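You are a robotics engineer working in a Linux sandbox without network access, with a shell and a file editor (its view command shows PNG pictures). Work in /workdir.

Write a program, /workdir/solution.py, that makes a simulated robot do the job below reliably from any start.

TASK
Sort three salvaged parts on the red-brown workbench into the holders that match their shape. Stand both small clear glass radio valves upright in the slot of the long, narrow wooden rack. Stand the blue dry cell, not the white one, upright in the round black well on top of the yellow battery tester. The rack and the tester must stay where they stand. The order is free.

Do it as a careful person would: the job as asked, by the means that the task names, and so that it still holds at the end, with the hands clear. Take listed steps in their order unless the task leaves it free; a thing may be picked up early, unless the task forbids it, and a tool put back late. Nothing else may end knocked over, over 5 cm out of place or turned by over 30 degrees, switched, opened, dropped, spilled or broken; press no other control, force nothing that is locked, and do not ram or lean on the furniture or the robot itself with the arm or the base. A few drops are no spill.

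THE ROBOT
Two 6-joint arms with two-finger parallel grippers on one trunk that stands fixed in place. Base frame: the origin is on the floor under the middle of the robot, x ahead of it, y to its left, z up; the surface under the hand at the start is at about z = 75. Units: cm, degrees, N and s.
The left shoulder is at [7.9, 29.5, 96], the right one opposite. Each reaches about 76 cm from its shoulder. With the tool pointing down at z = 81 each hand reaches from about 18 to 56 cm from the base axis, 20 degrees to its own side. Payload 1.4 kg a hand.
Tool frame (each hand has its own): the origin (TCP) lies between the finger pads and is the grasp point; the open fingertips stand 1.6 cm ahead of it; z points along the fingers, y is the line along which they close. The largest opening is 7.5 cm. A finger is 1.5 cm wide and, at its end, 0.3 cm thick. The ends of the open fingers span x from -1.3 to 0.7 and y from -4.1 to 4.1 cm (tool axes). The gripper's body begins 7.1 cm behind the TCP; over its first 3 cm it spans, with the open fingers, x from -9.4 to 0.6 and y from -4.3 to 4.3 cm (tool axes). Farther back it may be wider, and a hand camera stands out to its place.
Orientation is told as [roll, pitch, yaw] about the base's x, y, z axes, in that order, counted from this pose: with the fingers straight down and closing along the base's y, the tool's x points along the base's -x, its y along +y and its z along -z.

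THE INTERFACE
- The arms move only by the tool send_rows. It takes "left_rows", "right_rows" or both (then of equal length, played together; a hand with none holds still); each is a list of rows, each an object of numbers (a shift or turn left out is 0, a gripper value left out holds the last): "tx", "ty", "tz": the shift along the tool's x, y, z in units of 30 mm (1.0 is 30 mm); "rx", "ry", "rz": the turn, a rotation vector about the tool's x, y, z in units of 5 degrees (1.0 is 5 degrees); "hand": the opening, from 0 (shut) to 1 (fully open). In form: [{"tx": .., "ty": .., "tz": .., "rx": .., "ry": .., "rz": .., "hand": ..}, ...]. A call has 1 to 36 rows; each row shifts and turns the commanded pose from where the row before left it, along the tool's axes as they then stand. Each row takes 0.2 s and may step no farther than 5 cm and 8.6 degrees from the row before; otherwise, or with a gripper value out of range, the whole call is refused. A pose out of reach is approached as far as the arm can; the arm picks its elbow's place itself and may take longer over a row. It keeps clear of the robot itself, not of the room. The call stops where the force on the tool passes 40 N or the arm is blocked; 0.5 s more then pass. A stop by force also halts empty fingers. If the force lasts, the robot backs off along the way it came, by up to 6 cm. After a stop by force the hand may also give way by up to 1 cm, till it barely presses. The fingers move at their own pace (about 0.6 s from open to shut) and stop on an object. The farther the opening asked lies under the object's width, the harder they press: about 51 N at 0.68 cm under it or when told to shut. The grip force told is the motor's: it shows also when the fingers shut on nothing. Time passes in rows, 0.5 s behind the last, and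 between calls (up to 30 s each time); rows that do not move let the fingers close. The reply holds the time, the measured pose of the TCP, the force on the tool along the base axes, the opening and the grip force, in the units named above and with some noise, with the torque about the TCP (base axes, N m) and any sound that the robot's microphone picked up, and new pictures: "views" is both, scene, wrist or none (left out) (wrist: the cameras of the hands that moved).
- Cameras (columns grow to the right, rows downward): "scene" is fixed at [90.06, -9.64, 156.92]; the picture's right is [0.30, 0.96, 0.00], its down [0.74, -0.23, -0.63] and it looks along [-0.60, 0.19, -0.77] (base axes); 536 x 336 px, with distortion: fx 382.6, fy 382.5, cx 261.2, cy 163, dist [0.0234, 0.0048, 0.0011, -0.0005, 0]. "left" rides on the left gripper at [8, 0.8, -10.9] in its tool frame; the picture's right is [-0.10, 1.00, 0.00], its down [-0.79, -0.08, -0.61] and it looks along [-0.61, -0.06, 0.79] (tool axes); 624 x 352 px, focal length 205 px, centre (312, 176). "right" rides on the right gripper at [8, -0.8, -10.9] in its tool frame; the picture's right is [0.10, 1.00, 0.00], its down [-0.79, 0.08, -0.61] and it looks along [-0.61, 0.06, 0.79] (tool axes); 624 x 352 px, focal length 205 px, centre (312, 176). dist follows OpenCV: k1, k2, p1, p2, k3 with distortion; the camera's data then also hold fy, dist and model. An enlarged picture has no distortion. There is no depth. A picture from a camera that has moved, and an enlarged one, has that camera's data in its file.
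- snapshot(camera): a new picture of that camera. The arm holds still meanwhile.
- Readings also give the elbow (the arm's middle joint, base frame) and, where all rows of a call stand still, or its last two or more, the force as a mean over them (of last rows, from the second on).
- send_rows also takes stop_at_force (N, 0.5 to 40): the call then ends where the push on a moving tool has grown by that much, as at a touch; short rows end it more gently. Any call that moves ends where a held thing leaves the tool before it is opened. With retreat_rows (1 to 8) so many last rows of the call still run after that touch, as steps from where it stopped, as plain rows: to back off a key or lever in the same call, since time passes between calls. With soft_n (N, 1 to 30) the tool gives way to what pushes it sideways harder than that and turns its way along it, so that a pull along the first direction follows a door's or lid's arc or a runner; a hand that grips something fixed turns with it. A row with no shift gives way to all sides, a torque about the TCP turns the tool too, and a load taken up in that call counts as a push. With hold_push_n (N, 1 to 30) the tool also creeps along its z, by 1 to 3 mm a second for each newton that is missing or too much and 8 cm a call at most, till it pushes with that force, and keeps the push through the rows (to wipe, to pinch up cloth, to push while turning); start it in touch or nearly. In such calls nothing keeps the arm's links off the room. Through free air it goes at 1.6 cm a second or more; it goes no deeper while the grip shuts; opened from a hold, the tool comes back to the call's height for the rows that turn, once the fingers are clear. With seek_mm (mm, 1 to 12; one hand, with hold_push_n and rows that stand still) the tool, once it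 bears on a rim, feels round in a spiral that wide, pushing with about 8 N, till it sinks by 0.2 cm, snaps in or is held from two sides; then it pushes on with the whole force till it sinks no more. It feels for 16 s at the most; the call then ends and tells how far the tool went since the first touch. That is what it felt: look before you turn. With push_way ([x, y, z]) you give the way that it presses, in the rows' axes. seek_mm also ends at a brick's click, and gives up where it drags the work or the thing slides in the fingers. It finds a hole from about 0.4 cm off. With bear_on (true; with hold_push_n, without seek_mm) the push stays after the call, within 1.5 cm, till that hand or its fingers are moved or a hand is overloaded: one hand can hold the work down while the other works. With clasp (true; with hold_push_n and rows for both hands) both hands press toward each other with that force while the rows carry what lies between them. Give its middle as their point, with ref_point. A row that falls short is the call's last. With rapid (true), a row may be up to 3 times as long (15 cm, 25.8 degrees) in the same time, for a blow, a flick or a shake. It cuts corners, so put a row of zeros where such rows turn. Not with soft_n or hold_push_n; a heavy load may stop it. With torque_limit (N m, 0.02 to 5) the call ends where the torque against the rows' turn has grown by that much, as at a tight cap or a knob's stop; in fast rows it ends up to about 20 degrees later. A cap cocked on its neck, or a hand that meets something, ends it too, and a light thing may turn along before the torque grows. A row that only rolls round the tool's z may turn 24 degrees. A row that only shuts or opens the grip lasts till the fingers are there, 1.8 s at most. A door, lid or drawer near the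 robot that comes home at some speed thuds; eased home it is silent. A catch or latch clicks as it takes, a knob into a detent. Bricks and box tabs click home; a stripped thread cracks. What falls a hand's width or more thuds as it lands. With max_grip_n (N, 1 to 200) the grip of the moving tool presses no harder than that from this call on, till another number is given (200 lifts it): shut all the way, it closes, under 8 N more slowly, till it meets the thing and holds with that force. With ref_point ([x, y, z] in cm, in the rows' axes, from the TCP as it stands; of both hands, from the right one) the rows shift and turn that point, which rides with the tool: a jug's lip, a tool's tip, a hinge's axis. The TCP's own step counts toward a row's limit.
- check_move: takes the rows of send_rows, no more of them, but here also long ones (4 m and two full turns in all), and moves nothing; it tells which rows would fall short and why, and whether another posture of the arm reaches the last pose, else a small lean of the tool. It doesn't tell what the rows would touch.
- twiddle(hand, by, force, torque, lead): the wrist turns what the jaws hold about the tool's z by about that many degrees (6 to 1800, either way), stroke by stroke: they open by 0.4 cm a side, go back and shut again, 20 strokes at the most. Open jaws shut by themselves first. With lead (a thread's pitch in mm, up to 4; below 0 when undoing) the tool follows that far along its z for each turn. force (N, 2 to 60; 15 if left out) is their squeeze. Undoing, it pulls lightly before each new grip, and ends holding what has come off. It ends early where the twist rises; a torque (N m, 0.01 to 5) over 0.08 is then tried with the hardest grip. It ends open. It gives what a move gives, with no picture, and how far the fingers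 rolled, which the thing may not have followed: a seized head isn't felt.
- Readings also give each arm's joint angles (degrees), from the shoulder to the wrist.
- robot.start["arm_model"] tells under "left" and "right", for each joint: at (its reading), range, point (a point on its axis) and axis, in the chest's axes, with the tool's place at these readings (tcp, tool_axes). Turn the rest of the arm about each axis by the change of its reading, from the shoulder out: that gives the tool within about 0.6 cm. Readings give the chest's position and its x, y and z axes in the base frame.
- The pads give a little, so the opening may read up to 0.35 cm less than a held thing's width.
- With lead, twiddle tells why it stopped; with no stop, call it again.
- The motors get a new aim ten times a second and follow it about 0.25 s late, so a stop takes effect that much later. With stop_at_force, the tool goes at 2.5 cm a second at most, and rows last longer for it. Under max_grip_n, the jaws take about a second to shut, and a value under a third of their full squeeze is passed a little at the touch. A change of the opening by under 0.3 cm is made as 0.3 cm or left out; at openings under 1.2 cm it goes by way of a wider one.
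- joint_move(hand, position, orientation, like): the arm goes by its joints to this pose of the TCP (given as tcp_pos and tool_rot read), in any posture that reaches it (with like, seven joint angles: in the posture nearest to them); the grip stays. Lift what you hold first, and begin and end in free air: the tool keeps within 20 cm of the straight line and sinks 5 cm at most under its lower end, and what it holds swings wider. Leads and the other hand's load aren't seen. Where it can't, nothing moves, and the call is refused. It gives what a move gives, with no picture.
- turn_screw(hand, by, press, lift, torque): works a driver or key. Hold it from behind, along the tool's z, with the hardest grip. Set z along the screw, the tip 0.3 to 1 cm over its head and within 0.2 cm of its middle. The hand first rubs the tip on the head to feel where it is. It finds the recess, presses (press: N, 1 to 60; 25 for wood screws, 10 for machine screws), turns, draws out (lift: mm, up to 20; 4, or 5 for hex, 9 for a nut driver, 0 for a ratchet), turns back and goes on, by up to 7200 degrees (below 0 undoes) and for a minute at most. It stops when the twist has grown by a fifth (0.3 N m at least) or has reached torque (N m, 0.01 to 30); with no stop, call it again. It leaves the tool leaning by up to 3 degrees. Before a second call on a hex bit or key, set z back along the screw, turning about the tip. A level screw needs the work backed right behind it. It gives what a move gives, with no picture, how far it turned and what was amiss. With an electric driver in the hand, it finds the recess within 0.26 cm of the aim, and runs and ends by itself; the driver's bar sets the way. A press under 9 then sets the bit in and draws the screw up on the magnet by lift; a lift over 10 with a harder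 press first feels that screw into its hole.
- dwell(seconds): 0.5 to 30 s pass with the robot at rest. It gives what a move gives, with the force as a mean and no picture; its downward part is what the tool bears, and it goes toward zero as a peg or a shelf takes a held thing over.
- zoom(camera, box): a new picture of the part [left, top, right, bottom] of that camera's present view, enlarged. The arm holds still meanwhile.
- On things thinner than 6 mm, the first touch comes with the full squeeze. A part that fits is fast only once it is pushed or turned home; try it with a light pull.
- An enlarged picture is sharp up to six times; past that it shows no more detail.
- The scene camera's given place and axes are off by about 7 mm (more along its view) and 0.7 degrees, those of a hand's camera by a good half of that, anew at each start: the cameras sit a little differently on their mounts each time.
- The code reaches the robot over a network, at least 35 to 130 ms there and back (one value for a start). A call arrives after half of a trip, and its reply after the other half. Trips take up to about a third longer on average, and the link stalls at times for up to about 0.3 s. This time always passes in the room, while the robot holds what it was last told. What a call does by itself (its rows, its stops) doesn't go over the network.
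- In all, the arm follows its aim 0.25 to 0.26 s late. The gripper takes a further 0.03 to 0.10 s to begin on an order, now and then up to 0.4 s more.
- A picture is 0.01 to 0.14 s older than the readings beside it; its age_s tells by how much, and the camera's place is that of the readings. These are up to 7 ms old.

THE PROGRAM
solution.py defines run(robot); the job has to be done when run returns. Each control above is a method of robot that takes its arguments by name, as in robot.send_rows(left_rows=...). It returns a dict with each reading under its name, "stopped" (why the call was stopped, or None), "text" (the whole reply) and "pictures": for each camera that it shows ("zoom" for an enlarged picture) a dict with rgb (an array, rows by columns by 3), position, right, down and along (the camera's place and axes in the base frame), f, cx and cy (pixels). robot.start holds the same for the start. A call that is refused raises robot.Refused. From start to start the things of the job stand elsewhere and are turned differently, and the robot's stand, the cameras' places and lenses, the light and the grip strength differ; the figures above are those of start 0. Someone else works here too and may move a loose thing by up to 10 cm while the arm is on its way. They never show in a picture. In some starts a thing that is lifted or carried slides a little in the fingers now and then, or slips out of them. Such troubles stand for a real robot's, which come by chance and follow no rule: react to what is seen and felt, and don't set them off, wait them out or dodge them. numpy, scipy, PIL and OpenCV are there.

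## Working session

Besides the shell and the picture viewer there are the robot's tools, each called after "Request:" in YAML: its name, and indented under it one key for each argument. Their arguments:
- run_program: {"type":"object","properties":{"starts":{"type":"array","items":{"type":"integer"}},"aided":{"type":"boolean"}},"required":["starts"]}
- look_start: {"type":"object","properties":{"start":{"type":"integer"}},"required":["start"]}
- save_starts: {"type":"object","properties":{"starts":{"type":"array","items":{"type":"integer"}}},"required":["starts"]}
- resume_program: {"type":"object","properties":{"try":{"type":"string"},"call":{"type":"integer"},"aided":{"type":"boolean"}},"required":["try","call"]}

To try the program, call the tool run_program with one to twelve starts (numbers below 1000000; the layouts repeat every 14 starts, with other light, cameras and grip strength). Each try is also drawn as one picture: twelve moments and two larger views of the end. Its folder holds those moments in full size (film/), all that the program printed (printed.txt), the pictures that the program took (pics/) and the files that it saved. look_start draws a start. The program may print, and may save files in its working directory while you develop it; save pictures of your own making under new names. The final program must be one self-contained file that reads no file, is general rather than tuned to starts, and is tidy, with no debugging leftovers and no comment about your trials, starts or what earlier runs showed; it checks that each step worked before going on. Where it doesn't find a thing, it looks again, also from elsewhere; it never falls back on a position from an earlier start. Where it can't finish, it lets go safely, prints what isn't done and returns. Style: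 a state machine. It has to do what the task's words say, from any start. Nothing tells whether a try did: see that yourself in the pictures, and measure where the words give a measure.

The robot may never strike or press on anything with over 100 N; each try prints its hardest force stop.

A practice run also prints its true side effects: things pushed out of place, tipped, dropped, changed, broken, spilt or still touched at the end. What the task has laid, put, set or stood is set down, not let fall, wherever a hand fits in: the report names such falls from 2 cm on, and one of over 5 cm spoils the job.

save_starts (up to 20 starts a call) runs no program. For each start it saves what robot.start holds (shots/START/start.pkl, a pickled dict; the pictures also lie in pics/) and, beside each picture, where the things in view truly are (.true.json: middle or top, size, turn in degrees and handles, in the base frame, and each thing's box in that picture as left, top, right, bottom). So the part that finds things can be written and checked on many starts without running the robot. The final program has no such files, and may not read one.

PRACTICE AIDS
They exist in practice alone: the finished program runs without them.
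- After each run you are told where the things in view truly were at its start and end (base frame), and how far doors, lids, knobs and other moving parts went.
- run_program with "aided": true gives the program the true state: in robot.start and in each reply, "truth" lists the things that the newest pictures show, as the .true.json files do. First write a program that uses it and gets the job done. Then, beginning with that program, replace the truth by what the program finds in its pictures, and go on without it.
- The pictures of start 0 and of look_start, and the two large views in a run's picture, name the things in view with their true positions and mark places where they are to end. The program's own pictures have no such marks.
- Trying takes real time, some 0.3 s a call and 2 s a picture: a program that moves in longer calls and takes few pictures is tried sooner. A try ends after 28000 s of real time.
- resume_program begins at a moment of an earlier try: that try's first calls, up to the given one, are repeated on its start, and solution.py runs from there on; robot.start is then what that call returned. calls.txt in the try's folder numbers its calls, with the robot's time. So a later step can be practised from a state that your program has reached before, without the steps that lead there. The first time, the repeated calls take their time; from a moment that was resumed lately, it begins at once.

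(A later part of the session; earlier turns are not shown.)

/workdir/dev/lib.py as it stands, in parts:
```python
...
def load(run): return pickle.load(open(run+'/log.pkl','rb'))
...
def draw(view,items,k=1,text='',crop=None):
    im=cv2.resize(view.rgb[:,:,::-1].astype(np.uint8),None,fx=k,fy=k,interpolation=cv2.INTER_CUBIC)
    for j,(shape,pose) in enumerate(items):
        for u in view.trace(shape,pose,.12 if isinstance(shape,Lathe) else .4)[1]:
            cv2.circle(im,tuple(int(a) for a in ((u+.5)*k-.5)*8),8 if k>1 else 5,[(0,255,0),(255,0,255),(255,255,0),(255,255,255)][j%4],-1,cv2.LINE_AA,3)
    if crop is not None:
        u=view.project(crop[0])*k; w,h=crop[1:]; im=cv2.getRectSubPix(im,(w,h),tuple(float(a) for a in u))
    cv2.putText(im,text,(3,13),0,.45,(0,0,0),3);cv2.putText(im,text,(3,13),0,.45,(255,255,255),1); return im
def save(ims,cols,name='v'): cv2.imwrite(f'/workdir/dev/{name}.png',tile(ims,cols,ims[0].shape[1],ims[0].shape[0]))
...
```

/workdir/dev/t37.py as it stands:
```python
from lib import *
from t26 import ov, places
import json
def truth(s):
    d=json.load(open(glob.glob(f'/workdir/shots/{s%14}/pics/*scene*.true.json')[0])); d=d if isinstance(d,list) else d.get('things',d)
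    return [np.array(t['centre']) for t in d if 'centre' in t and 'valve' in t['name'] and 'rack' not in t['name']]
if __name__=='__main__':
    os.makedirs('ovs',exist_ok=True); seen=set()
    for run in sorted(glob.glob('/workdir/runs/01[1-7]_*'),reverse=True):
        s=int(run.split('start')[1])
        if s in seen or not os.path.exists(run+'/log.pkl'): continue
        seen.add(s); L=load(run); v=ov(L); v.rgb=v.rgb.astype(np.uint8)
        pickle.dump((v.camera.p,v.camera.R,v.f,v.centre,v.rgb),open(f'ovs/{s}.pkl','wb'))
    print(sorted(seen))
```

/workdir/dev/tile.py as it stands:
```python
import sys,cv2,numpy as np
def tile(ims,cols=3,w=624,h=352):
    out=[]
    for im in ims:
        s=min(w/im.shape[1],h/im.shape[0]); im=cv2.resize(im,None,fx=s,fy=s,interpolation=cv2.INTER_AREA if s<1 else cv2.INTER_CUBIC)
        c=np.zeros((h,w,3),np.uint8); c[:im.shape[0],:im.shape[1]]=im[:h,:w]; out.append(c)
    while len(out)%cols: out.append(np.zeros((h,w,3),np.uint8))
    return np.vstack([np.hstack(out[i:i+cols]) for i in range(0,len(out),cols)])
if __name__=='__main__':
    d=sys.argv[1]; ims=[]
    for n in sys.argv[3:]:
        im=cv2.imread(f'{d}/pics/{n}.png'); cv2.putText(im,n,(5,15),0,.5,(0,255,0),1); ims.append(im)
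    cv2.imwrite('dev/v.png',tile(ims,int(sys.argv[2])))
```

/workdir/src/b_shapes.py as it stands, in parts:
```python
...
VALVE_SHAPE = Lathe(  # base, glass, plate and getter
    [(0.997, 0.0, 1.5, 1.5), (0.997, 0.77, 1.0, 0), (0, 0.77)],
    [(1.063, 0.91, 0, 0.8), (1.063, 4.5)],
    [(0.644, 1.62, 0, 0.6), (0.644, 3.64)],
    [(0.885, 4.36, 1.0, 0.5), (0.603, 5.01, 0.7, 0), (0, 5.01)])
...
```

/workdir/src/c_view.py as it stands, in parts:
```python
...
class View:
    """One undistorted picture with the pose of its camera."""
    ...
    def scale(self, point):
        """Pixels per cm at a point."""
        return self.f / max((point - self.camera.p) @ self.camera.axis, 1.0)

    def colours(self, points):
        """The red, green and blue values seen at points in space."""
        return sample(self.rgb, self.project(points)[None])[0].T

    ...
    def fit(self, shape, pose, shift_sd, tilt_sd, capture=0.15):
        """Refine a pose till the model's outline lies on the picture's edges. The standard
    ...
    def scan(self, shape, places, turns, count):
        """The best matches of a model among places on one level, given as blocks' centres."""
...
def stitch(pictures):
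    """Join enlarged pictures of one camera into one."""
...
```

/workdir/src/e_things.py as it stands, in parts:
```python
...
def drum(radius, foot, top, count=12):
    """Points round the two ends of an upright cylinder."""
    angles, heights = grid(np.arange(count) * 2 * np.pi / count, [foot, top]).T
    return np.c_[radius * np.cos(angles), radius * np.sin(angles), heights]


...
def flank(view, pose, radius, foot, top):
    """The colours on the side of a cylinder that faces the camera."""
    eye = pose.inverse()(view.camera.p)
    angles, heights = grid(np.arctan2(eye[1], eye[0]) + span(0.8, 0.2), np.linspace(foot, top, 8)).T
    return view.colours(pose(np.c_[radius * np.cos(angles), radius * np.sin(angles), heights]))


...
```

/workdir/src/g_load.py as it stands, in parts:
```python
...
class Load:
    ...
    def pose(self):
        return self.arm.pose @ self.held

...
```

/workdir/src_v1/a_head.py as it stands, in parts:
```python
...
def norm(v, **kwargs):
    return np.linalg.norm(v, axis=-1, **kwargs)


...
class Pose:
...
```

Request:
run_program:
  starts: [38,39,40,42]

```text
start 38: the program ran to its end; ended at 1330 s after 1088 calls; force stops 0; side effects: none; picture: runs/018_start38/film.png
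truly, at the start (base frame, cm): preamp valve middle [57.9, 19.6, 77.7], turned -162.0 degrees; valve rack top [60.8, -1.4, 75.5], turned 45.0 degrees; output valve middle [50.1, 7.2, 77.7], turned -27.0 degrees; dry cell middle [37.1, -5.7, 77.4], turned 12.0 degrees; battery tester well top [53.5, -20.3, 78.0], turned -135.0 degrees; battery tester test button middle [51.1, -22.8, 78.3], slid to -0.0 (shut 0.0, open 0.2); watch head middle [36.8, -35.5, 75.9], turned -124.0 degrees; dry cell middle [47.4, -33.2, 77.4], turned -15.0 degrees; battery tester middle [54.4, -23.3, 77.3], turned -135.0 degrees; watch head middle [31.1, -41.2, 75.9], turned -135.0 degrees; watch bracelet middle [39.5, -44.2, 75.8], turned -47.0 degrees; cherry bench middle drawer middle [43.6, -11.8, 64.2], slid to 0.0 (shut 0.0, open 32.0); watch head middle [25.5, -46.8, 75.9], turned -124.0 degrees; watch tray middle [30.8, -47.7, 75.6], turned -135.0 degrees; valve rack middle [60.8, -1.4, 75.9], turned 45.0 degrees; fuzz circuit board clamped in its holder middle [68.6, -9.2, 76.6], turned -135.0 degrees
truly, at the end (base frame, cm): preamp valve middle [62.8, 18.5, 77.7], turned -162.0 degrees; valve rack top [60.8, -1.4, 75.5], turned 45.0 degrees; output valve middle [59.5, -3.1, 78.2], turned 8.0 degrees; dry cell middle [53.7, -20.2, 80.4], turned -15.0 degrees; battery tester well top [53.5, -20.3, 78.0], turned -135.0 degrees; watch head middle [31.1, -41.2, 75.9], turned -135.0 degrees; watch head middle [25.5, -46.8, 75.9], turned -124.0 degrees; watch head middle [36.8, -35.5, 75.9], turned -124.0 degrees; watch tray middle [30.8, -47.7, 75.6], turned -135.0 degrees; watch bracelet middle [39.5, -44.2, 75.8], turned -47.0 degrees; watch bracelet middle [30.3, -53.4,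 75.8], turned -47.0 degrees; watch head middle [19.8, -52.5, 75.9], turned -145.0 degrees; dry cell middle [47.4, -33.2, 77.4], turned -15.0 degrees; cross screwdriver middle [48.1, -52.3, 76.5], turned 50.0 degrees; battery tester test button middle [51.1, -22.8, 78.3], slid to -0.0 (shut 0.0, open 0.2); battery tester middle [54.4, -23.3, 77.3], turned -135.0 degrees
truly, parts that move: battery tester test button slides from 0 (shut) to 2 (open) mm: -0 at the start, -0 to -0 on the way, -0 at the end; cherry bench middle drawer slides from 0 (shut) to 320 (open) mm: 0 at the start, 0 to 0 on the way, 0 at the end; cherry bench left drawer slides from 0 (shut) to 320 (open) mm: 0 at the start, 0 to 0 on the way, 0 at the end
fault part
fault holder
Not done: 1 x valve not seen standing in the rack.
 SHA SHAGhPhR SHAGhPhR SHAGhPhR SHAGhPhR SHAGhRC SHAGhPhR SHAGhbbbbbbbbbbbbbbbbbbbbPhR SHAGhPhR SHAGhPhR SHAGhRC SA SHAGhPhR SHAGhPhR SHAGhPhR SF 1089

start 39: the program ran to its end; ended at 559 s after 479 calls; force stops 0; side effects: none; picture: runs/018_start39/film.png
truly, at the start (base frame, cm): preamp valve middle [68.8, 16.6, 77.7], turned -16.0 degrees; valve rack top [60.8, 5.7, 75.5], turned 45.0 degrees; output valve middle [54.7, 11.6, 77.7], turned 82.0 degrees; dry cell middle [52.3, 5.7, 77.4], turned 71.0 degrees; battery tester well top [53.5, -13.2, 78.0], turned -135.0 degrees; battery tester test button middle [51.1, -15.7, 78.3], slid to -0.0 (shut 0.0, open 0.2); watch head middle [36.8, -28.4, 75.9], turned -124.0 degrees; dry cell middle [47.4, -26.2, 77.4], turned -15.0 degrees; battery tester middle [54.4, -16.3, 77.3], turned -135.0 degrees; watch head middle [31.1, -34.1, 75.9], turned -135.0 degrees; cherry bench middle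 drawer middle [43.6, -4.7, 64.2], slid to 0.0 (shut 0.0, open 32.0); watch bracelet middle [39.5, -37.2, 75.8], turned -47.0 degrees; watch head middle [25.5, -39.7, 75.9], turned -124.0 degrees; watch tray middle [30.8, -40.7, 75.6], turned -135.0 degrees; valve rack middle [60.8, 5.7, 75.9], turned 45.0 degrees; watch bracelet middle [30.3, -46.4, 75.8], turned -47.0 degrees
truly, at the end (base frame, cm): preamp valve middle [56.4, 1.7, 78.2], turned -58.0 degrees; valve rack top [60.6, 5.9, 75.5], turned 43.0 degrees; output valve middle [62.9, 7.7, 78.2], turned 94.0 degrees; dry cell middle [53.7, -13.1, 80.4], turned 42.0 degrees; battery tester well top [53.5, -13.2, 78.0], turned -135.0 degrees; watch head middle [25.5, -39.7, 75.9], turned -124.0 degrees; watch head middle [31.1, -34.1, 75.9], turned -135.0 degrees; watch tray middle [30.8, -40.7, 75.6], turned -135.0 degrees; watch bracelet middle [30.3, -46.4, 75.8], turned -47.0 degrees; watch head middle [19.8, -45.4, 75.9], turned -145.0 degrees; watch bracelet middle [39.5, -37.2, 75.8], turned -47.0 degrees; watch head middle [36.8, -28.4, 75.9], turned -124.0 degrees; cross screwdriver middle [48.1, -45.3, 76.5], turned 50.0 degrees; dry cell middle [47.4, -26.2, 77.4], turned -15.0 degrees; timegrapher start button middle [29.2, -63.1, 77.8], slid to -0.0 (shut 0.0, open 0.2); camera battery middle [10.6, -57.3, 76.0], turned -115.0 degrees
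truly, parts that move: battery tester test button slides from 0 (shut) to 2 (open) mm: -0 at the start, -0 to -0 on the way, -0 at the end; cherry bench middle drawer slides from 0 (shut) to 320 (open) mm: 0 at the start, 0 to 0 on the way, 0 at the end; timegrapher lift angle knob turns from 0 (shut) to 180 (open) degrees: 90 at the start, 90 to 90 on the way, 90 at the end; timegrapher start button slides from 0 (shut) to 2 (open) mm: -0 at the start, -0 to -0 on the way, -0 at the end; valve tester test button slides from 0 (shut) to 2 (open) mm: -0 at the start, -0 to -0 on the way, -0 at the end; cherry bench left drawer slides from 0 (shut) to 320 (open) mm: 0 at the start, 0 to 0 on the way, 0 at the end; record cleaner fluid pump slides from 0 (shut) to 8 (open) mm: -0 at the start, -0 to -0 on the way, -0 at the end
fault refuse
The robot refused a step in ALIGN: made up
fault entered
 SAGhPhR SAGhPhR SAGhRC SAGhRC SAGhPhR SAGhbRC SF 480

start 40: the program ran to its end; ended at 684 s after 669 calls; force stops 0; side effects: valve was dropped, not set down; picture: runs/018_start40/film.png
truly, at the start (base frame, cm): preamp valve middle [71.6, 13.8, 77.7], turned -67.0 degrees; valve rack top [64.3, 2.1, 75.5], turned 45.0 degrees; output valve middle [48.6, 6.9, 77.7], turned 96.0 degrees; dry cell middle [33.3, -7.1, 77.4], turned -135.0 degrees; battery tester well top [57.1, -16.8, 78.0], turned -135.0 degrees; watch head middle [40.3, -32.0, 75.9], turned -124.0 degrees; watch head middle [34.6, -37.6, 75.9], turned -135.0 degrees; battery tester test button middle [54.6, -19.2, 78.3], slid to -0.0 (shut 0.0, open 0.2); dry cell middle [50.9, -29.7, 77.4], turned -15.0 degrees; watch head middle [29.0, -43.3, 75.9], turned -124.0 degrees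; battery tester middle [58.0, -19.8, 77.3], turned -135.0 degrees; watch bracelet middle [43.1, -40.7, 75.8], turned -47.0 degrees; watch tray middle [34.3, -44.2, 75.6], turned -135.0 degrees; watch head middle [23.3, -48.9, 75.9], turned -145.0 degrees; cherry bench middle drawer middle [47.2, -8.3, 64.2], slid to 0.0 (shut 0.0, open 32.0); watch bracelet middle [33.9, -49.9, 75.8], turned -47.0 degrees
truly, at the end (base frame, cm): preamp valve middle [71.6, 13.8, 77.7], turned -67.0 degrees; valve rack top [64.3, 2.1, 75.5], turned 45.0 degrees; output valve middle [46.7, 10.5, 76.1], turned 24.0 degrees; dry cell middle [57.0, -16.8, 80.4], turned -158.0 degrees; battery tester well top [57.1, -16.8, 78.0], turned -135.0 degrees; watch head middle [29.0, -43.3, 75.9], turned -124.0 degrees; watch head middle [34.6, -37.6, 75.9], turned -135.0 degrees; watch tray middle [34.3, -44.2, 75.6], turned -135.0 degrees; watch head middle [23.3, -48.9, 75.9], turned -145.0 degrees; watch head middle [40.3, -32.0, 75.9], turned -124.0 degrees; watch bracelet middle [33.9, -49.9, 75.8], turned -47.0 degrees; watch bracelet middle [43.1, -40.7, 75.8], turned -47.0 degrees; dry cell middle [50.9, -29.7, 77.4], turned -15.0 degrees; cross screwdriver middle [51.6, -48.8, 76.5], turned 50.0 degrees; camera battery middle [14.1, -60.8, 76.0], turned -115.0 degrees; timegrapher start button middle [32.7, -66.7, 77.8], slid to -0.0 (shut 0.0, open 0.2)
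truly, parts that move: battery tester test button slides from 0 (shut) to 2 (open) mm: -0 at the start, -0 to -0 on the way, -0 at the end; cherry bench middle drawer slides from 0 (shut) to 320 (open) mm: 0 at the start, 0 to 0 on the way, 0 at the end; timegrapher start button slides from 0 (shut) to 2 (open) mm: -0 at the start, -0 to -0 on the way, -0 at the end
fault drop
Not done: 2 x valve not seen standing in the rack.
 SHAGhRC SHAG SHA SHA SHA SHA SHA SHA SHA SHA SHA SHA SHA SHA SF 670

start 42: the program ran to its end; ended at 248 s after 206 calls; force stops 0; side effects: none; picture: runs/018_start42/film.png
truly, at the start (base frame, cm): preamp valve middle [59.3, 22.8, 77.7], turned -111.0 degrees; valve rack top [57.3, 2.1, 75.5], turned 45.0 degrees; output valve middle [47.5, 20.8, 77.7], turned -166.0 degrees; dry cell middle [28.0, 2.5, 77.4], turned -133.0 degrees; battery tester well top [50.0, -16.8, 78.0], turned -135.0 degrees; battery tester test button middle [47.5, -19.2, 78.3], slid to -0.0 (shut 0.0, open 0.2); battery tester middle [50.9, -19.8, 77.3], turned -135.0 degrees; watch head middle [33.2, -32.0, 75.9], turned -124.0 degrees; dry cell middle [43.8, -29.7, 77.4], turned -15.0 degrees; cherry bench middle drawer middle [40.1, -8.3, 64.2], slid to 0.0 (shut 0.0, open 32.0); watch head middle [27.6, -37.6, 75.9], turned -135.0 degrees; valve rack middle [57.3, 2.1, 75.9], turned 45.0 degrees; watch bracelet middle [36.0, -40.7, 75.8], turned -47.0 degrees; watch head middle [21.9, -43.3, 75.9], turned -124.0 degrees; watch tray middle [27.2, -44.2, 75.6], turned -135.0 degrees; fuzz circuit board clamped in its holder middle [65.1, -5.7, 76.6], turned -135.0 degrees
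truly, at the end (base frame, cm): preamp valve middle [60.5, 5.0, 78.2], turned -125.0 degrees; valve rack top [57.3, 2.1, 75.5], turned 45.0 degrees; output valve middle [55.1, -0.1, 78.2], turned 174.0 degrees; dry cell middle [50.2, -16.7, 80.4], turned -171.0 degrees; battery tester well top [50.0, -16.8, 78.0], turned -135.0 degrees; watch head middle [27.6, -37.6, 75.9], turned -135.0 degrees; watch head middle [33.2, -32.0, 75.9], turned -124.0 degrees; watch head middle [21.9, -43.3, 75.9], turned -124.0 degrees; watch tray middle [27.2, -44.2, 75.6], turned -135.0 degrees; watch bracelet middle [36.0, -40.7, 75.8], turned -47.0 degrees; watch bracelet middle [26.8, -49.9, 75.8], turned -47.0 degrees; dry cell middle [43.8, -29.7, 77.4], turned -15.0 degrees; watch head middle [16.3, -48.9, 75.9], turned -145.0 degrees; cross screwdriver middle [44.5, -48.8, 76.5], turned 50.0 degrees; battery tester test button middle [47.5, -19.2, 78.3], slid to -0.0 (shut 0.0, open 0.2); ultrasonic cleaner start button middle [51.1, -53.9, 78.2], slid to -0.0 (shut 0.0, open 0.2)
truly, parts that move: battery tester test button slides from 0 (shut) to 2 (open) mm: -0 at the start, -0 to -0 on the way, -0 at the end; cherry bench middle drawer slides from 0 (shut) to 320 (open) mm: 0 at the start, 0 to 0 on the way, 0 at the end; ultrasonic cleaner start button slides from 0 (shut) to 2 (open) mm: -0 at the start, -0 to -0 on the way, -0 at the end
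fault rack2
 SAGhRC SAGhRC SAGhRC SF 207
```

```bash
cd /workdir; grep -n -E "things|plan |fault|== (PUT_BACK)" runs/018_start38/trace.txt | sed 's/tester.s well/well/g; s/, 75.0\]/]/g' | cut -c1-230 | head -60
```

```text
13:[ 23    25]   things [('rack', [62.0, -0.9]), ("well", [54.4, -19.1, 78.0]), ('blue cell', [38.0, -4.6]), ('valve', [58.4, 19.1]), ('valve', [50.5, 6.6]), ('white cell', [48.3, -31.8])]
14:[ 23    25]   plan 6.24 right valve [50.54  6.59 75.  ] -> rack [58.82 -4.13 75.5 ] lean 44.00
15:[ 23    25] !! fault part
17:[ 23    25]   things [('rack', [62.0, -0.9]), ("well", [54.4, -19.1, 78.0]), ('blue cell', [38.0, -4.6]), ('valve', [58.4, 19.1]), ('valve', [48.5, 14.1]), ('white cell', [48.3, -31.8])]
18:[ 23    25]   plan 6.26 right valve [48.54 14.09 75.  ] -> rack [59.88 -3.07 75.5 ] lean 48.00
35:[ 49    60]   things [('rack', [62.0, -0.9]), ("well", [54.4, -19.1, 78.0]), ('blue cell', [38.0, -4.6]), ('valve', [58.4, 19.1]), ('valve', [50.7, 6.5]), ('white cell', [48.3, -31.8])]
36:[ 49    60]   plan 6.24 right valve [50.68  6.52 75.  ] -> rack [58.82 -4.13 75.5 ] lean 44.00
37:[ 49    60] !! fault holder
39:[ 49    60]   things [('rack', [56.3, 4.7]), ("well", [54.4, -19.1, 78.0]), ('blue cell', [38.0, -4.6]), ('valve', [58.4, 19.1]), ('valve', [50.7, 6.5]), ('white cell', [48.3, -31.8])]
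40:[ 49    60]   plan 5.84 left valve [58.39 19.08 75.  ] -> rack [58.44  6.83 75.5 ] lean 40.00
78:[ 73   110] == PUT_BACK
163:[118   155]   things [('rack', [56.3, 4.7]), ("well", [54.4, -19.1, 78.0]), ('blue cell', [38.0, -4.6]), ('valve', [58.5, 18.8]), ('valve', [50.3, 6.4]), ('white cell', [48.3, -31.8])]
164:[118   155]   plan 5.99 left valve [50.35  6.37 75.  ] -> rack [54.21  2.57 75.5 ] lean 35.00
197:[139   196] == PUT_BACK
282:[184   241]   things [('rack', [56.3, 4.7]), ("well", [54.4, -19.1, 78.0]), ('blue cell', [38.0, -4.6]), ('valve', [58.6, 18.9]), ('valve', [50.4, 6.3]), ('white cell', [48.3, -31.8])]
283:[184   241]   plan 6.15 left valve [58.6  18.91 75.  ] -> rack [52.09  0.45 75.5 ] lean 35.00
322:[208   288] == PUT_BACK
407:[253   333]   things [('rack', [56.3, 4.7]), ("well", [54.4, -19.1, 78.0]), ('blue cell', [38.0, -4.6]), ('valve', [58.9, 18.8]), ('valve', [50.4, 6.3]), ('white cell', [48.3, -31.8])]
408:[253   333]   plan 6.36 left valve [58.94 18.82 75.  ] -> rack [58.44  6.83 75.5 ] lean 44.00
437:[270   373] == PUT_BACK
522:[315   419]   things [('rack', [56.3, 4.7]), ("well", [54.4, -19.1, 78.0]), ('blue cell', [38.0, -4.6]), ('valve', [59.4, 18.6]), ('valve', [50.3, 6.3]), ('white cell', [48.3, -31.8])]
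523:[315   419]   plan 6.40 right blue cell [37.98 -4.64 75.  ] -> well [ 54.42 -19.15  78.  ] lean 30.00
678:[393   496]   things [('rack', [56.3, 4.7]), ("well", [54.4, -19.1, 78.0]), ('valve', [59.3, 18.7]), ('valve', [50.3, 6.3]), ('blue cell', [54.6, -19.1, 78.0]), ('white cell', [48.3, -31.8])]
679:[393   496]   plan 6.45 left valve [59.31 18.68 75.  ] -> rack [52.09  0.45 75.5 ] lean 35.00
710:[412   538] == PUT_BACK
795:[457   582]   things [('rack', [56.3, 4.7]), ("well", [54.4, -19.1, 78.0]), ('valve', [59.7, 18.6]), ('valve', [50.5, 6.2]), ('blue cell', [54.6, -19.1, 78.0]), ('white cell', [48.3, -31.8])]
796:[457   582]   plan 6.55 left valve [59.67 18.63 75.  ] -> rack [60.55  8.96 75.5 ] lean 44.00
1414:[645   739] == PUT_BACK
1514:[694   783]   things [('rack', [56.3, 4.7]), ("well", [54.4, -19.1, 78.0]), ('valve', [60.2, 18.5]), ('valve', [50.5, 6.2]), ('blue cell', [54.6, -19.1, 78.0]), ('white cell', [48.3, -31.8])]
1515:[694   783]   plan 6.97 left valve [50.5   6.19 75.  ] -> rack [55.27  3.64 75.5 ] lean 40.00
1544:[711   821] == PUT_BACK
1629:[756   868]   things [('rack', [56.3, 4.7]), ("well", [54.4, -19.1, 78.0]), ('valve', [60.2, 18.5]), ('valve', [51.0, 5.8]), ('blue cell', [54.6, -19.1, 78.0]), ('white cell', [48.3, -31.8])]
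1630:[756   868]   plan 7.86 left valve [60.17 18.53 75.  ] -> rack [52.09  0.45 75.5 ] lean 44.00
1667:[778   914] == PUT_BACK
1752:[823   960]   things [('rack', [56.3, 4.7]), ("well", [54.4, -19.1, 78.0]), ('valve', [60.8, 18.5]), ('valve', [50.9, 5.9]), ('blue cell', [54.6, -19.1, 78.0]), ('white cell', [48.3, -31.8])]
1753:[823   960]   plan 8.20 left valve [50.94  5.89 75.  ] -> rack [55.27  3.64 75.5 ] lean 48.00
1888:[889  1037]   things [('rack', [56.3, 4.7]), ("well", [54.4, -19.1, 78.0]), ('valve', [60.4, -2.3]), ('blue cell', [54.6, -19.1, 78.0]), ('valve', [54.9, 3.3, 75.5]), ('white cell', [48.3, -31.8])]
1889:[889  1037]   plan 12.73 left valve [60.4  -2.27 75.  ] -> rack [59.5   7.89 75.5 ] lean 48.00
1904:[913  1064]   things [('rack', [56.3, 4.7]), ("well", [54.4, -19.1, 78.0]), ('valve', [60.8, 18.5]), ('blue cell', [54.6, -19.1, 78.0]), ('valve', [54.9, 3.3, 75.5]), ('white cell', [48.3, -31.8])]
1905:[913  1064]   plan 9.26 left valve [60.83 18.46 75.  ] -> rack [59.5   7.89 75.5 ] lean 52.00
1934:[930  1107] == PUT_BACK
2018:[974  1154]   things [('rack', [56.3, 4.7]), ("well", [54.4, -19.1, 78.0]), ('valve', [61.6, 18.3]), ('blue cell', [54.6, -19.1, 78.0]), ('valve', [54.9, 3.3, 75.5]), ('white cell', [48.3, -31.8])]
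2019:[974  1154]   plan 9.84 left valve [61.61 18.27 75.  ] -> rack [60.55  8.96 75.5 ] lean 48.00
2048:[991  1198] == PUT_BACK
2132:[1035  1243]   things [('rack', [56.3, 4.7]), ("well", [54.4, -19.1, 78.0]), ('valve', [62.0, 18.2]), ('blue cell', [54.6, -19.1, 78.0]), ('valve', [54.9, 3.3, 75.5]), ('white cell', [48.3, -31.8])]
2133:[1035  1243]   plan 10.39 left valve [61.98 18.21 75.  ] -> rack [60.55  8.96 75.5 ] lean 44.00
2170:[1060  1294] == PUT_BACK
```

```bash
cd /workdir; grep -n -E "plan |fault|== (PUT_BACK)" runs/018_start39/trace.txt | cut -c1-200; n=$(grep -n "== PUT_BACK" runs/018_start39/trace.txt | tail -1 | cut -d: -f1); sed -n "$((n-32)),$((n+1))p" runs/018_start39/trace.txt | cut -c1-150
```

```text
12:[ 17     8]   plan 6.09 left valve [54.19 11.71 75.  ] -> rack [58.25  3.87 75.5 ] lean 44.00
84:[ 50    67] !! fault refuse
85:[ 50    67] == PUT_BACK
198:[ 97   108]   plan 6.11 left valve [54.75 11.33 75.  ] -> rack [58.25  3.87 75.5 ] lean 44.00
288:[135   162] !! fault entered
289:[135   162] == PUT_BACK
395:[180   201]   plan 6.31 left valve [55.12 11.06 75.  ] -> rack [62.48  8.13 75.5 ] lean 48.00
533:[249   277]   plan 7.17 right blue cell [51.8   5.94 75.  ] -> tester's well [ 53.02 -13.05  78.  ] lean 44.00
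663:[316   351]   plan 8.13 left valve [68.16 16.71 75.  ] -> rack [57.2   2.81 75.5 ] lean 52.00
771:[363   421] == PUT_BACK
882:[408   463]   plan 8.55 left valve [68.53 16.67 75.  ] -> rack [56.14  1.74 75.5 ] lean 52.00
[353   416]     held [2.77 0.05 2.42] dtilt 1.24 sunk -0.52 open 2.00
[354   416]        seek rack 0.73 [61.33  5.29 75.85] d [-0.01 -0.04 -0.03] tilt 2.94
[354   416]        fit rack 0.73 [61.33  5.29 75.85] d [-0.01 -0.04 -0.03] tilt 2.95
[354   416]        fit rack 0.73 [61.33  5.29 75.85] d [-0.02 -0.03 -0.  ] tilt 2.95
[354   416]     measure True h 0.69 miss [0.   0.01] pressed 0.07 bias [0. 0. 0.]
[354   416] == ALIGN
[355   418]    nudge True [ 0.02 -0.   -0.29] got [-0.1  -0.01 -0.44] F [-0.2  0.1  1.2]
[356   418]        fit valve 0.66 [2.77 0.06 2.43] d [-0.    0.    0.01] tilt 132.65
[356   418]        seek valve 0.67 [2.77 0.06 2.43] d [-0.    0.    0.01] tilt 132.33
[356   418]        seek valve 0.66 [2.78 0.06 2.43] d [0.01 0.   0.01] tilt 131.31
[356   418]     held [2.77 0.06 2.43] dtilt 1.27 sunk -0.25 open 2.00
[357   418]        seek rack 0.67 [61.29  5.28 75.87] d [-0.04 -0.01  0.03] tilt 2.90
[357   418]        fit rack 0.67 [61.29  5.28 75.87] d [-0.04 -0.01  0.03] tilt 2.93
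[357   418]        fit rack 0.67 [61.29  5.28 75.87] d [-0.03 -0.02 -0.  ] tilt 2.91
[357   418]     measure True h 0.24 miss [ 0.   -0.01] pressed 0 bias [0. 0. 0.]
[357   418] == ALIGN
[357   418] == SINK
[358   419]    nudge True [ 0.02  0.02 -0.54] got [-0.05  0.01 -0.5 ] F [ 0.1 -1.4  1.4]
[359   419]        fit valve 0.70 [2.74 0.05 2.46] d [-0.03 -0.    0.03] tilt 132.53
[359   419]     held [2.74 0.05 2.46] dtilt 1.29 sunk 0.45 open 2.00
[360   419]        seek rack 0.59 [61.26  5.27 75.88] d [-0.03 -0.01  0.01] tilt 2.96
[360   419]        fit rack 0.59 [61.27  5.27 75.88] d [-0.02 -0.01  0.01] tilt 2.97
[360   419]        fit rack 0.59 [61.27  5.27 75.88] d [-0.01 -0.02 -0.  ] tilt 2.98
[360   419]     measure True h -0.23 miss [ 0.   -0.07] pressed 0 bias [0. 0. 0.]
[360   419] == SINK
[361   421]    nudge True [ 0.03  0.01 -0.55] got [-0.17  0.07 -0.7 ] F [-3.9  1.4  2.9]
[362   421]        fit valve 0.78 [2.69 0.04 2.5 ] d [-0.05 -0.01  0.04] tilt 132.49
[362   421]     held [2.69 0.04 2.5 ] dtilt 1.27 sunk 0.93 open 2.00
[363   421]        seek rack 0.53 [61.24  5.26 75.9 ] d [-0.03 -0.01  0.02] tilt 2.97
[363   421]        fit rack 0.30 [60.42  5.9  76.46] d [-0.85  0.63  0.58] tilt 3.95
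[363   421]        fit rack 0.30 [60.38  5.93 76.48] d [-0.88  0.66  0.58] tilt 3.93
[363   421]     measure False h -0.23 miss [ 0.   -0.07] pressed 0 bias [0. 0. 0.]
[363   421] == PUT_BACK
[364   423]    travel left True [57.17  1.84 89.  ] err [-0.34  0.19 -2.07]
```

```bash
cd /workdir; head -20 runs/018_start40/trace.txt | cut -c1-150;  grep -n -E "things|plan |fault" runs/018_start40/trace.txt | sed 's/tester.s well/well/g; s/, 75.0\]/]/g' | cut -c1-230 | head -14
```

```text
[  0     0] == SURVEY
[  1     2]    travel left True [ 28.    37.99 100.  ] err [-0.09  0.   -0.39]
[  2     6]    travel right True [ 28.   -38.01 100.  ] err [-0.06  0.03  0.02]
[ 11     6]        fit rack 0.78 [63.96  1.53 76.01] d [0.07 0.05 0.25] tilt 1.65
[ 12     6]        fit well 0.92 [ 56.39 -17.66  78.15] d [0.07 0.11 0.24] tilt 0.32
[ 13     6]        fit valve 0.51 [70.84 12.95 75.08] d [-0.06 -0.03  0.04] tilt 1.31
[ 14     6]        fit valve 0.58 [47.88  6.05 75.19] d [0.01 0.   0.08] tilt 0.31
[ 15     6]        fit cell 0.71 [32.54 -8.04 75.07] d [0.07 0.   0.04] tilt 0.55
[ 16     6]        fit cell 0.63 [ 50.21 -30.64  75.16] d [0.07 0.08 0.1 ] tilt 0.28
[ 17     6]        fit cell 0.29 [43.83 65.29 74.92] d [-0.05 -0.   -0.  ] tilt 1.05
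[ 18     6]        fit cell 0.28 [47.76 61.37 74.89] d [-0.06  0.   -0.01] tilt 0.95
[ 19     6]        fit cell 0.28 [52.81 56.41 74.84] d [-0.05  0.04 -0.04] tilt 0.72
[ 19     6] == SEARCH
[ 20    25]    travel left True [37.72 15.2  97.  ] err [-0.13  0.37  0.36]
[ 27    25]        fit valve 0.35 [ 56.04 -65.01  72.81] d [-0.05  0.63  0.22] tilt 1.31
[ 28    25]        fit valve 0.32 [ 53.75 -58.13  74.67] d [ 0.14 -0.29 -0.1 ] tilt 6.57
[ 29    25]        fit valve 0.33 [ 55.4  -63.34  72.78] d [-0.14  0.48  0.21] tilt 4.80
[ 30    25]        fit valve 0.30 [ 51.74 -51.68  77.6 ] d [-0.05  0.38  0.08] tilt 0.37
[ 31    32]    travel left True [ 28.    37.99 100.  ] err [ 0.45 -0.56 -0.04]
[ 32    38]    travel right True [ 37.72 -15.22  97.  ] err [-0.29 -0.19  0.13]
23:[ 39    38]   things [('rack', [64.0, 1.5]), ("well", [56.4, -17.7, 78.0]), ('valve', [47.9, 6.1]), ('blue cell', [32.5, -8.0]), ('valve', [73.9, 16.9]), ('white cell', [50.2, -30.6])]
24:[ 39    38]   plan 6.40 right blue cell [32.54 -8.04 75.  ] -> well [ 56.39 -17.66  78.  ] lean 30.00
150:[119   117]   things [('rack', [64.0, 1.5]), ("well", [56.4, -17.7, 78.0]), ('valve', [47.9, 6.0]), ('valve', [73.9, 16.9]), ('blue cell', [56.3, -17.7, 78.0]), ('white cell', [50.2, -30.7])]
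151:[119   117]   plan 6.52 right valve [47.87  6.05 75.  ] -> rack [59.72 -2.72 75.5 ] lean 48.00
174:[133   146] !! fault drop
198:[173   179]   things [('rack', [64.0, 1.5]), ("well", [56.4, -17.7, 78.0]), ('valve', [74.0, 16.9]), ('valve', [57.9, 34.5]), ('blue cell', [56.3, -17.7, 78.0]), ('white cell', [50.2, -30.7])]
199:[173   179]   plan 7.34 left valve [57.85 34.5  75.  ] -> rack [60.78 -1.66 75.5 ] lean 52.00
229:[218   223]   things [('rack', [64.0, 1.5]), ("well", [56.4, -17.7, 78.0]), ('valve', [74.1, 17.0]), ('valve', [58.0, 34.8]), ('blue cell', [56.3, -17.7, 78.0]), ('white cell', [50.2, -30.7])]
230:[218   223]   plan 7.34 left valve [57.99 34.85 75.  ] -> rack [60.78 -1.66 75.5 ] lean 52.00
260:[263   267]   things [('rack', [64.0, 1.5]), ("well", [56.4, -17.7, 78.0]), ('valve', [73.9, 16.8]), ('valve', [61.1, 45.4]), ('blue cell', [56.3, -17.7, 78.0]), ('white cell', [50.2, -30.7])]
261:[263   267]   plan 7.34 left valve [61.09 45.42 75.  ] -> rack [60.78 -1.66 75.5 ] lean 52.00
291:[308   311]   things [('rack', [64.0, 1.5]), ("well", [56.4, -17.7, 78.0]), ('valve', [73.9, 16.9]), ('valve', [56.9, 55.3]), ('blue cell', [56.3, -17.7, 78.0]), ('white cell', [50.2, -30.7])]
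292:[308   311]   plan 7.34 left valve [56.92 55.3  75.  ] -> rack [60.78 -1.66 75.5 ] lean 52.00
320:[351   354]   things [('rack', [64.0, 1.5]), ("well", [56.4, -17.7, 78.0]), ('valve', [73.7, 16.7]), ('valve', [58.0, 34.9]), ('blue cell', [56.3, -17.7, 78.0]), ('white cell', [50.2, -30.7])]
```

```bash
cd /workdir; sed -n 52,78p runs/018_start38/trace.txt | cut -c1-150; echo; sed -n 176,300p runs/018_start40/trace.txt | grep -E "valve 0.(4[5-9]|[5-9])|== " | cut -c1-150
```

```text
[ 58    79]        seek valve 0.72 [58.13 19.41 75.12] d [-0.03  0.08 -0.01] tilt 1.38
[ 59    80]    nudge True [-0.08  0.06 -0.5 ] got [-0.09  0.09 -0.54] F [1.4 0.5 2.1]
[ 60    80]        seek valve 0.72 [58.13 19.41 75.13] d [-0.    0.    0.01] tilt 1.44
[ 60    80] == GRASP
[ 61    84]    grip (0,) 2.02
[ 61    84] == CARRY
[ 62    85]    nudge True [0. 0. 1.] got [-0.03  0.    0.83] F [ 4.5 -0.4 -2.2]
[ 63    87]    travel left True [58.24 19.56 87.23] err [-0.29  0.17 -0.47]
[ 64    87]        fit valve 0.63 [ 2.42 -0.07  2.82] d [-0.05 -0.07 -0.1 ] tilt 139.25
[ 64    87]        seek valve 0.67 [ 2.46 -0.09  2.77] d [-0.01 -0.09 -0.15] tilt 138.56
[ 64    87]        seek valve 0.66 [ 2.46 -0.08  2.79] d [-0.01 -0.08 -0.13] tilt 137.99
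[ 64    87]     held [ 2.42 -0.07  2.82] dtilt 1.06 sunk  open 2.02
[ 65    91]    travel left True [50.19 10.48 87.23] err [0.16 0.1  0.28]
[ 66    91]        fit valve 0.69 [ 2.45 -0.09  2.78] d [ 0.02 -0.01 -0.03] tilt 139.01
[ 66    91]        seek valve 0.70 [ 2.46 -0.09  2.77] d [ 0.04 -0.02 -0.05] tilt 138.77
[ 66    91]        seek valve 0.69 [ 2.46 -0.09  2.78] d [ 0.04 -0.02 -0.04] tilt 138.28
[ 66    91]     held [ 2.45 -0.09  2.78] dtilt 1.49 sunk  open 2.02
[ 67    91]        seek rack 0.48 [58.58  1.94 77.94] d [ 2.26 -2.76  2.94] tilt 8.94
[ 68    96]    travel left True [45.83 12.4  91.23] err [ 0.24 -0.01  0.25]
[ 69    96]        fit valve 0.66 [ 2.45 -0.08  2.77] d [ 0.01  0.   -0.01] tilt 138.86
[ 69    96]        seek valve 0.67 [ 2.46 -0.08  2.77] d [ 0.01  0.01 -0.02] tilt 138.69
[ 69    96]        seek valve 0.66 [ 2.46 -0.08  2.79] d [0.01 0.01 0.  ] tilt 138.11
[ 69    96]     held [ 2.45 -0.08  2.77] dtilt 1.57 sunk  open 2.02
[ 70    96]        seek rack 0.73 [61.01 -2.19 75.78] d [ 4.69 -6.89  0.78] tilt 1.45
[ 70    96] == HOVER
[ 73   110]    travel left False [63.3   0.08 83.71] err [-1.37  0.96  8.12]
[ 73   110] == PUT_BACK

[135   153] == SURVEY
[145   158]        fit valve 0.52 [70.85 12.95 75.1 ] d [-0.05 -0.02  0.05] tilt 1.29
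[150   158] == SEARCH
[169   179]        fit valve 0.58 [73.97 16.88 78.  ] d [-0.55 -0.46  0.32] tilt 1.38
[170   179]        fit valve 0.47 [77.79 19.84 75.88] d [-1.03 -0.9   0.6 ] tilt 1.55
[171   179]        fit valve 0.49 [57.85 34.5  78.15] d [-0.31 -0.51  0.24] tilt 2.58
[173   179]        fit valve 0.49 [64.62 46.3  72.51] d [-0.08 -0.13 -0.02] tilt 1.07
[173   179] == PLAN
[173   179] == APPROACH
[178   196] == SURVEY
[189   202]        fit valve 0.52 [70.84 12.95 75.06] d [-0.07 -0.03  0.02] tilt 1.32
[193   202] == SEARCH
[214   223]        fit valve 0.59 [74.11 17.   77.9 ] d [-0.58 -0.46  0.32] tilt 1.73
[215   223]        fit valve 0.48 [57.99 34.85 77.98] d [-0.28 -0.45  0.32] tilt 0.41
[216   223]        fit valve 0.46 [64.69 46.52 72.5 ] d [-0.02 -0.01  0.03] tilt 0.75
[217   223]        fit valve 0.48 [35.99 54.88 77.71] d [-0.06 -0.53  0.17] tilt 2.34
[218   223] == PLAN
[218   223] == APPROACH
[222   239] == SURVEY
[233   246]        fit valve 0.51 [70.85 12.95 75.08] d [-0.06 -0.03  0.04] tilt 1.30
[238   246] == SEARCH
[259   267]        fit valve 0.57 [73.85 16.81 78.02] d [-0.49 -0.37  0.26] tilt 1.89
[260   267]        fit valve 0.47 [77.76 19.82 75.82] d [-0.95 -0.76  0.52] tilt 1.79
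[262   267]        fit valve 0.48 [61.09 45.42 72.44] d [-0.06  0.02 -0.01] tilt 4.43
[263   267] == PLAN
[263   267] == APPROACH
[267   284] == SURVEY
[278   290]        fit valve 0.51 [70.84 12.95 75.06] d [-0.06 -0.03  0.02] tilt 1.31
[283   290] == SEARCH
[304   311]        fit valve 0.57 [73.94 16.89 78.02] d [-0.6  -0.49  0.33] tilt 1.67
[305   311]        fit valve 0.49 [56.92 55.3  71.95] d [ 0.29  0.77 -0.24] tilt 1.21
[306   311]        fit valve 0.48 [ 70.5  -12.51  70.87] d [ 0.58  0.1  -0.52] tilt 3.86
[307   311]        fit valve 0.49 [58.03 34.6  77.88] d [-0.31 -0.55  0.29] tilt 0.91
[308   311]        fit valve 0.45 [78.05 20.08 75.75] d [-1.01 -0.85  0.58] tilt 1.37
[308   311] == PLAN
[308   311] == APPROACH
[312   327] == SURVEY
```

```bash
cd /workdir/dev; cat > t39.py <<'E'
# colour features of every recorded valve fit in SURVEY / SEARCH / APPROACH close views
from lib import *
from t37 import truth
out=[]
for run in sorted(glob.glob('/workdir/runs/01[5-8]_*')):
    s=int(run.split('start')[1]); L=load(run); F=pickle.load(open(run+'/fits.pkl','rb')); tr=truth(s)
    for f in F:
        tag,k,r=L[f[0]]
        if f[2]=='valve' and tag in('SURVEY','SEARCH','APPROACH','STRADDLE') and f[3]>.4 and 'zoom' in r.get('pictures',{}):
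            v=View(r['pictures']['zoom']); v.camera=Pose(f[6],f[7]); p=Pose(f[4],f[5])
            out.append((os.path.basename(run),f[0],tag,min(norm((p.p-t)[:2]) for t in tr),f[3],p.p,np.median(flank(v,p,1,.2,.6),axis=1),np.percentile(v.colours(p(drum(2.,0,0))),70,axis=1),v.scale(p.p)))
pickle.dump(out,open('cand2.pkl','wb'))
E
time python3 t39.py; python3 - <<'E'
import pickle,numpy as np
np.set_printoptions(precision=0,suppress=True)
o=pickle.load(open('/workdir/dev/cand2.pkl','rb'))
T=[x for x in o if x[3]<4.5]; print(len(T),len(o))
seen=set()
for x in sorted(T,key=lambda x:-x[6][0]/x[7][0]):
    k=(x[0][4:],x[2],round(x[5][0]/4))
    if k in seen: continue
    seen.add(k); print(x[0],x[1],x[2],round(x[4],2),x[5],x[6],x[7],round(x[6][0]/x[7][0],2))
    if len(seen)>9: break
print('false'); seen=set()
for x in sorted([x for x in o if x[3]>=4.5 and x[4]>.45],key=lambda x:-x[4]):
    k=(x[0][4:],x[2],round(x[5][0]/4),round(x[5][1]/4))
    if k in seen: continue
    seen.add(k); print(x[0],x[1],x[2],round(x[4],2),x[5],x[6],x[7],round(x[6][0]/x[7][0],2),round(x[8]))
E
```

```text
633 696
018_start40 189 SURVEY 0.52 [71. 13. 75.] [124.  97.  85.] [104.  47.  32.] 1.19
016_start34 13 SURVEY 0.59 [47.  4. 75.] [109.  78.  67.] [169. 129. 120.] 0.65
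015_start12 197 STRADDLE 0.7 [72. 14. 75.] [63. 36. 27.] [130.  50.  18.] 0.48
017_start40 265 STRADDLE 0.72 [72. 14. 75.] [83. 45. 33.] [179.  69.  37.] 0.46
017_start51 14 SURVEY 0.66 [35. -4. 75.] [83. 51. 41.] [184.  71.  39.] 0.45
017_start51 13 SURVEY 0.68 [31.  8. 75.] [62. 39. 33.] [143.  63.  41.] 0.43
017_start45 153 STRADDLE 0.76 [53. 13. 76.] [73. 38. 23.] [174.  75.  42.] 0.42
018_start40 614 SEARCH 0.56 [74. 17. 78.] [43. 28. 24.] [102.  74.  59.] 0.42
017_start43 169 STRADDLE 0.72 [47. 19. 77.] [85. 45. 31.] [204.  87.  41.] 0.42
015_start11 178 STRADDLE 0.72 [69. 17. 76.] [62. 32. 20.] [149.  67.  38.] 0.42
false
018_start38 1047 STRADDLE 0.74 [62. 19. 75.] [53. 20. 10.] [154.  47.  19.] 0.34 38
018_start38 1037 APPROACH 0.68 [63. 18. 75.] [50. 19. 10.] [168.  50.  14.] 0.3 18
017_start39 95 SEARCH 0.61 [59.  0. 76.] [81. 55. 35.] [110.  69.  44.] 0.74 17
018_start38 892 APPROACH 0.57 [60. -4. 76.] [129.  74.  41.] [101.  53.  29.] 1.27 19
015_start6 305 SURVEY 0.55 [54. -6. 75.] [51. 26. 12.] [125.  78.  46.] 0.41 30
018_start38 887 SURVEY 0.52 [60. -2. 75.] [31. 13.  5.] [177. 105.  43.] 0.18 19
018_start40 437 SEARCH 0.49 [57. 56. 72.] [38. 29. 25.] [56. 45. 39.] 0.68 12
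018_start40 171 SEARCH 0.49 [58. 35. 78.] [47. 36. 31.] [53. 44. 34.] 0.89 14
018_start40 527 SEARCH 0.49 [58. 35. 78.] [54. 41. 37.] [62. 47. 40.] 0.87 14
018_start40 173 SEARCH 0.49 [65. 46. 73.] [49. 37. 33.] [73. 48. 32.] 0.68 11
018_start40 481 SEARCH 0.49 [78. 20. 76.] [36. 23. 20.] [93. 62. 50.] 0.39 12
018_start40 306 SEARCH 0.48 [ 71. -13.  71.] [ 25.  96. 129.] [87. 82. 46.] 0.29 16
018_start40 262 SEARCH 0.48 [61. 45. 72.] [44. 34. 30.] [168. 115.  65.] 0.27 12
018_start40 217 SEARCH 0.48 [36. 55. 78.] [48. 35. 26.] [195. 151.  95.] 0.25 16
015_start6 310 APPROACH 0.47 [55. -7. 77.] [100.  61.  32.] [114.  82.  54.] 0.88 18
018_start40 526 SEARCH 0.46 [78. 20. 76.] [36. 23. 19.] [100.  66.  52.] 0.36 12
real	0m9.292s
user	0m2.055s
sys	0m3.327s
```

```bash
cd /workdir; grep -n -E "things|plan |== SEARCH" runs/017_start39/trace.txt | sed 's/tester.s well/well/g; s/, 75.0\]/]/g' | cut -c1-230; grep -E "^\[ (8[0-9]|9[0-9]) " runs/017_start39/trace.txt | grep -E "fit valve|travel" | cut -c1-140; python3 - <<'E'
import pickle,numpy as np
o=pickle.load(open('/workdir/dev/cand2.pkl','rb'))
T=[x for x in o if x[3]<4.5]
r=sorted([((x[6][0]-x[6][1])/(x[7][0]-x[7][1]),x[0],x[2]) for x in T])[::-1][:6]; print(r)
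o=pickle.load(open('/workdir/dev/cand.pkl','rb'))
print(sorted([(round(float((x[4][0]-x[4][1])/(x[5][0]-x[5][1])),2),x[0]) for x in o if x[1]])[::-1][:6])
E
```

```text
11:[ 17     8]   things [('rack', [60.4, 6.0]), ("well", [53.0, -13.1, 78.0]), ('valve', [68.2, 16.7]), ('valve', [54.2, 11.7]), ('blue cell', [51.8, 5.9]), ('white cell', [47.1, -25.6])]
12:[ 17     8]   plan 6.09 left valve [54.19 11.71 75.  ] -> rack [58.25  3.87 75.5 ] lean 44.00
148:[ 87    92] == SEARCH
152:[ 95   102]   things [('rack', [60.4, 6.0]), ("well", [53.0, -13.1, 78.0]), ('blue cell', [51.8, 5.9]), ('valve', [59.1, 0.4]), ('valve', [58.1, 3.7, 75.5]), ('white cell', [47.1, -25.6])]
153:[ 95   102]   plan 7.18 right blue cell [51.79  5.93 75.  ] -> well [ 53.02 -13.05  78.  ] lean 44.00
297:[165   178]   things [('rack', [60.4, 6.0]), ("well", [53.0, -13.1, 78.0]), ('valve', [68.2, 16.7]), ('valve', [58.1, 3.7, 75.5]), ('blue cell', [53.3, -13.1, 78.0]), ('white cell', [47.1, -25.6])]
298:[165   178]   plan 8.03 left valve [68.16 16.71 75.  ] -> rack [63.53  9.19 75.5 ] lean 52.00
[ 88   102]    travel left True [37.72 15.2  96.99] err [-0.23  0.39  0.18]
[ 95   102]        fit valve 0.61 [59.08  0.4  76.36] d [-0.39  0.23  0.38] tilt 1.38
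[ 96   108]    travel left True [28.   37.99 99.99] err [ 0.18 -0.33 -0.11]
[ 98   118]    travel right True [46.85  0.01 88.  ] err [-0.09 -0.36  0.48]
[(np.float32(6.1951156), '017_start51', 'STRADDLE'), (np.float32(1.7196648), '017_start51', 'STRADDLE'), (np.float32(1.2558196), '017_start51', 'STRADDLE'), (np.float32(0.96539754), '016_start37', 'STRADDLE'), (np.float32(0.92848724), '015_start9', 'STRADDLE'), (np.float32(0.9041995), '015_start9', 'STRADDLE')]
[(0.92, 32), (0.85, 7), (0.74, 34), (0.55, 35), (0.53, 31), (0.51, 44)]
```

```bash
cd /workdir; grep -E "^\[ ?(7[0-9]|8[0-7]|1[2-7]) " runs/017_start39/trace.txt | grep -E "fit (valve|cell)|travel|SURVEY" | cut -c1-140 | tail -16; cd dev; cat > t40.py <<'E'
from lib import *
from t37 import places
L=load('/workdir/runs/017_start39')
idx=[i for i in range(70,88) if L[i][0]=='SURVEY' and 'zoom' in L[i][2].get('pictures',{})]
f=L[idx[0]][2]['pictures']['zoom']['f']; idx=[i for i in idx if abs(L[i][2]['pictures']['zoom']['f']/f-1)<.015]; print(idx)
v=View(stitch([L[i][2]['pictures']['zoom'] for i in idx]))
st=v.scan(VALVE_SHAPE,places,[np.eye(3)],30)
for k,s in enumerate(st):
    m=v.fit(VALVE_SHAPE,s.pose,[1,1,.4],[.7,.7,4],.15); print(k,round(float(s.score),2),round(m.score,2),m.pose.p.round(1),end=' | ')
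save([draw(v,[],2,'',(np.array([68.2,16.7,77]),500,400))],1)
E
python3 t40.py
```

```text
[ 14     8]        fit valve 0.60 [54.19 11.71 74.91] d [-0.05 -0.05 -0.11] tilt 0.23
[ 15     8]        fit valve 0.60 [68.16 16.72 74.84] d [-0.06 -0.07 -0.16] tilt 0.37
[ 16     8]        fit cell 0.66 [51.79  5.93 74.98] d [-0.03 -0.02 -0.01] tilt 0.23
[ 17     8]        fit cell 0.70 [ 47.07 -25.61  75.01] d [-0.02 -0.02  0.01] tilt 0.76
[ 73    84]    travel left True [58.65  2.65 83.96] err [-0.49  0.25 -2.16]
[ 74    84] == SURVEY
[ 75    86]    travel left True [58.26  2.9  90.  ] err [-0.19  0.04 -0.07]
[ 76    92]    travel left True [28.   37.99 99.99] err [-0.02 -0.31  0.3 ]
[ 86    92]        fit cell 0.66 [51.79  5.93 74.98] d [-0.02 -0.02  0.  ] tilt 0.14
[ 87    92]        fit cell 0.69 [ 47.08 -25.6   75.02] d [-0.02 -0.02  0.01] tilt 0.75
[77, 78, 79, 80, 81, 82, 83, 84, 85]
0 0.54 0.6 [58.   3.1 75. ] | 1 0.53 0.51 [68.1 16.5 75.1] | 2 0.3 0.3 [ 76.4 -50.5  75. ] | 3 0.3 0.24 [ 51.3 -16.2  74.9] | 4 0.29 0.27 [ 80.5 -39.3  75. ] | 5 0.28 0.21 [22.5  3.4 75. ] | 6 0.27 0.28 [51.9  6.  75.1] | 7 0.27 0.22 [ 46.1 -47.8  75. ] | 8 0.26 0.17 [43.2 34.  75. ] | 9 0.25 0.23 [ 56.1 -18.7  75. ] | 10 0.25 0.23 [26.1 21.1 75. ] | 11 0.25 0.22 [24.1  4.4 75. ] | 12 0.25 0.2 [ 51.3 -12.4  75. ] | 13 0.25 0.27 [57.3  2.1 75.1] | 14 0.25 0.2 [54.2 34.9 75. ] | 15 0.24 0.21 [ 80.4 -42.1  75.1] | 16 0.24 0.22 [28.1 21.9 75. ] | 17 0.24 0.21 [65.3 11.5 75. ] | 18 0.24 0.24 [ 38.1 -22.1  75. ] | 19 0.24 0.26 [ 80.5 -37.5  74.9] | 20 0.24 0.27 [ 12.7 -56.2  75. ] | 21 0.23 0.2 [69.1 18.1 75. ] | 22 0.23 0.26 [ 78.3 -41.3  75. ] | 23 0.23 0.2 [29. 10. 75.] | 24 0.23 0.19 [68.9  1.8 74.9] | 25 0.23 0.26 [ 76.2 -53.9  75. ] | 26 0.23 0.21 [18.7  3.4 75. ] | 27 0.23 0.22 [ 27.6 -65.   75.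 ] | 28 0.23 0.26 [ 32.7 -43.6  75. ] | 29 0.22 0.23 [15.3  1.2 75. ] | 
```

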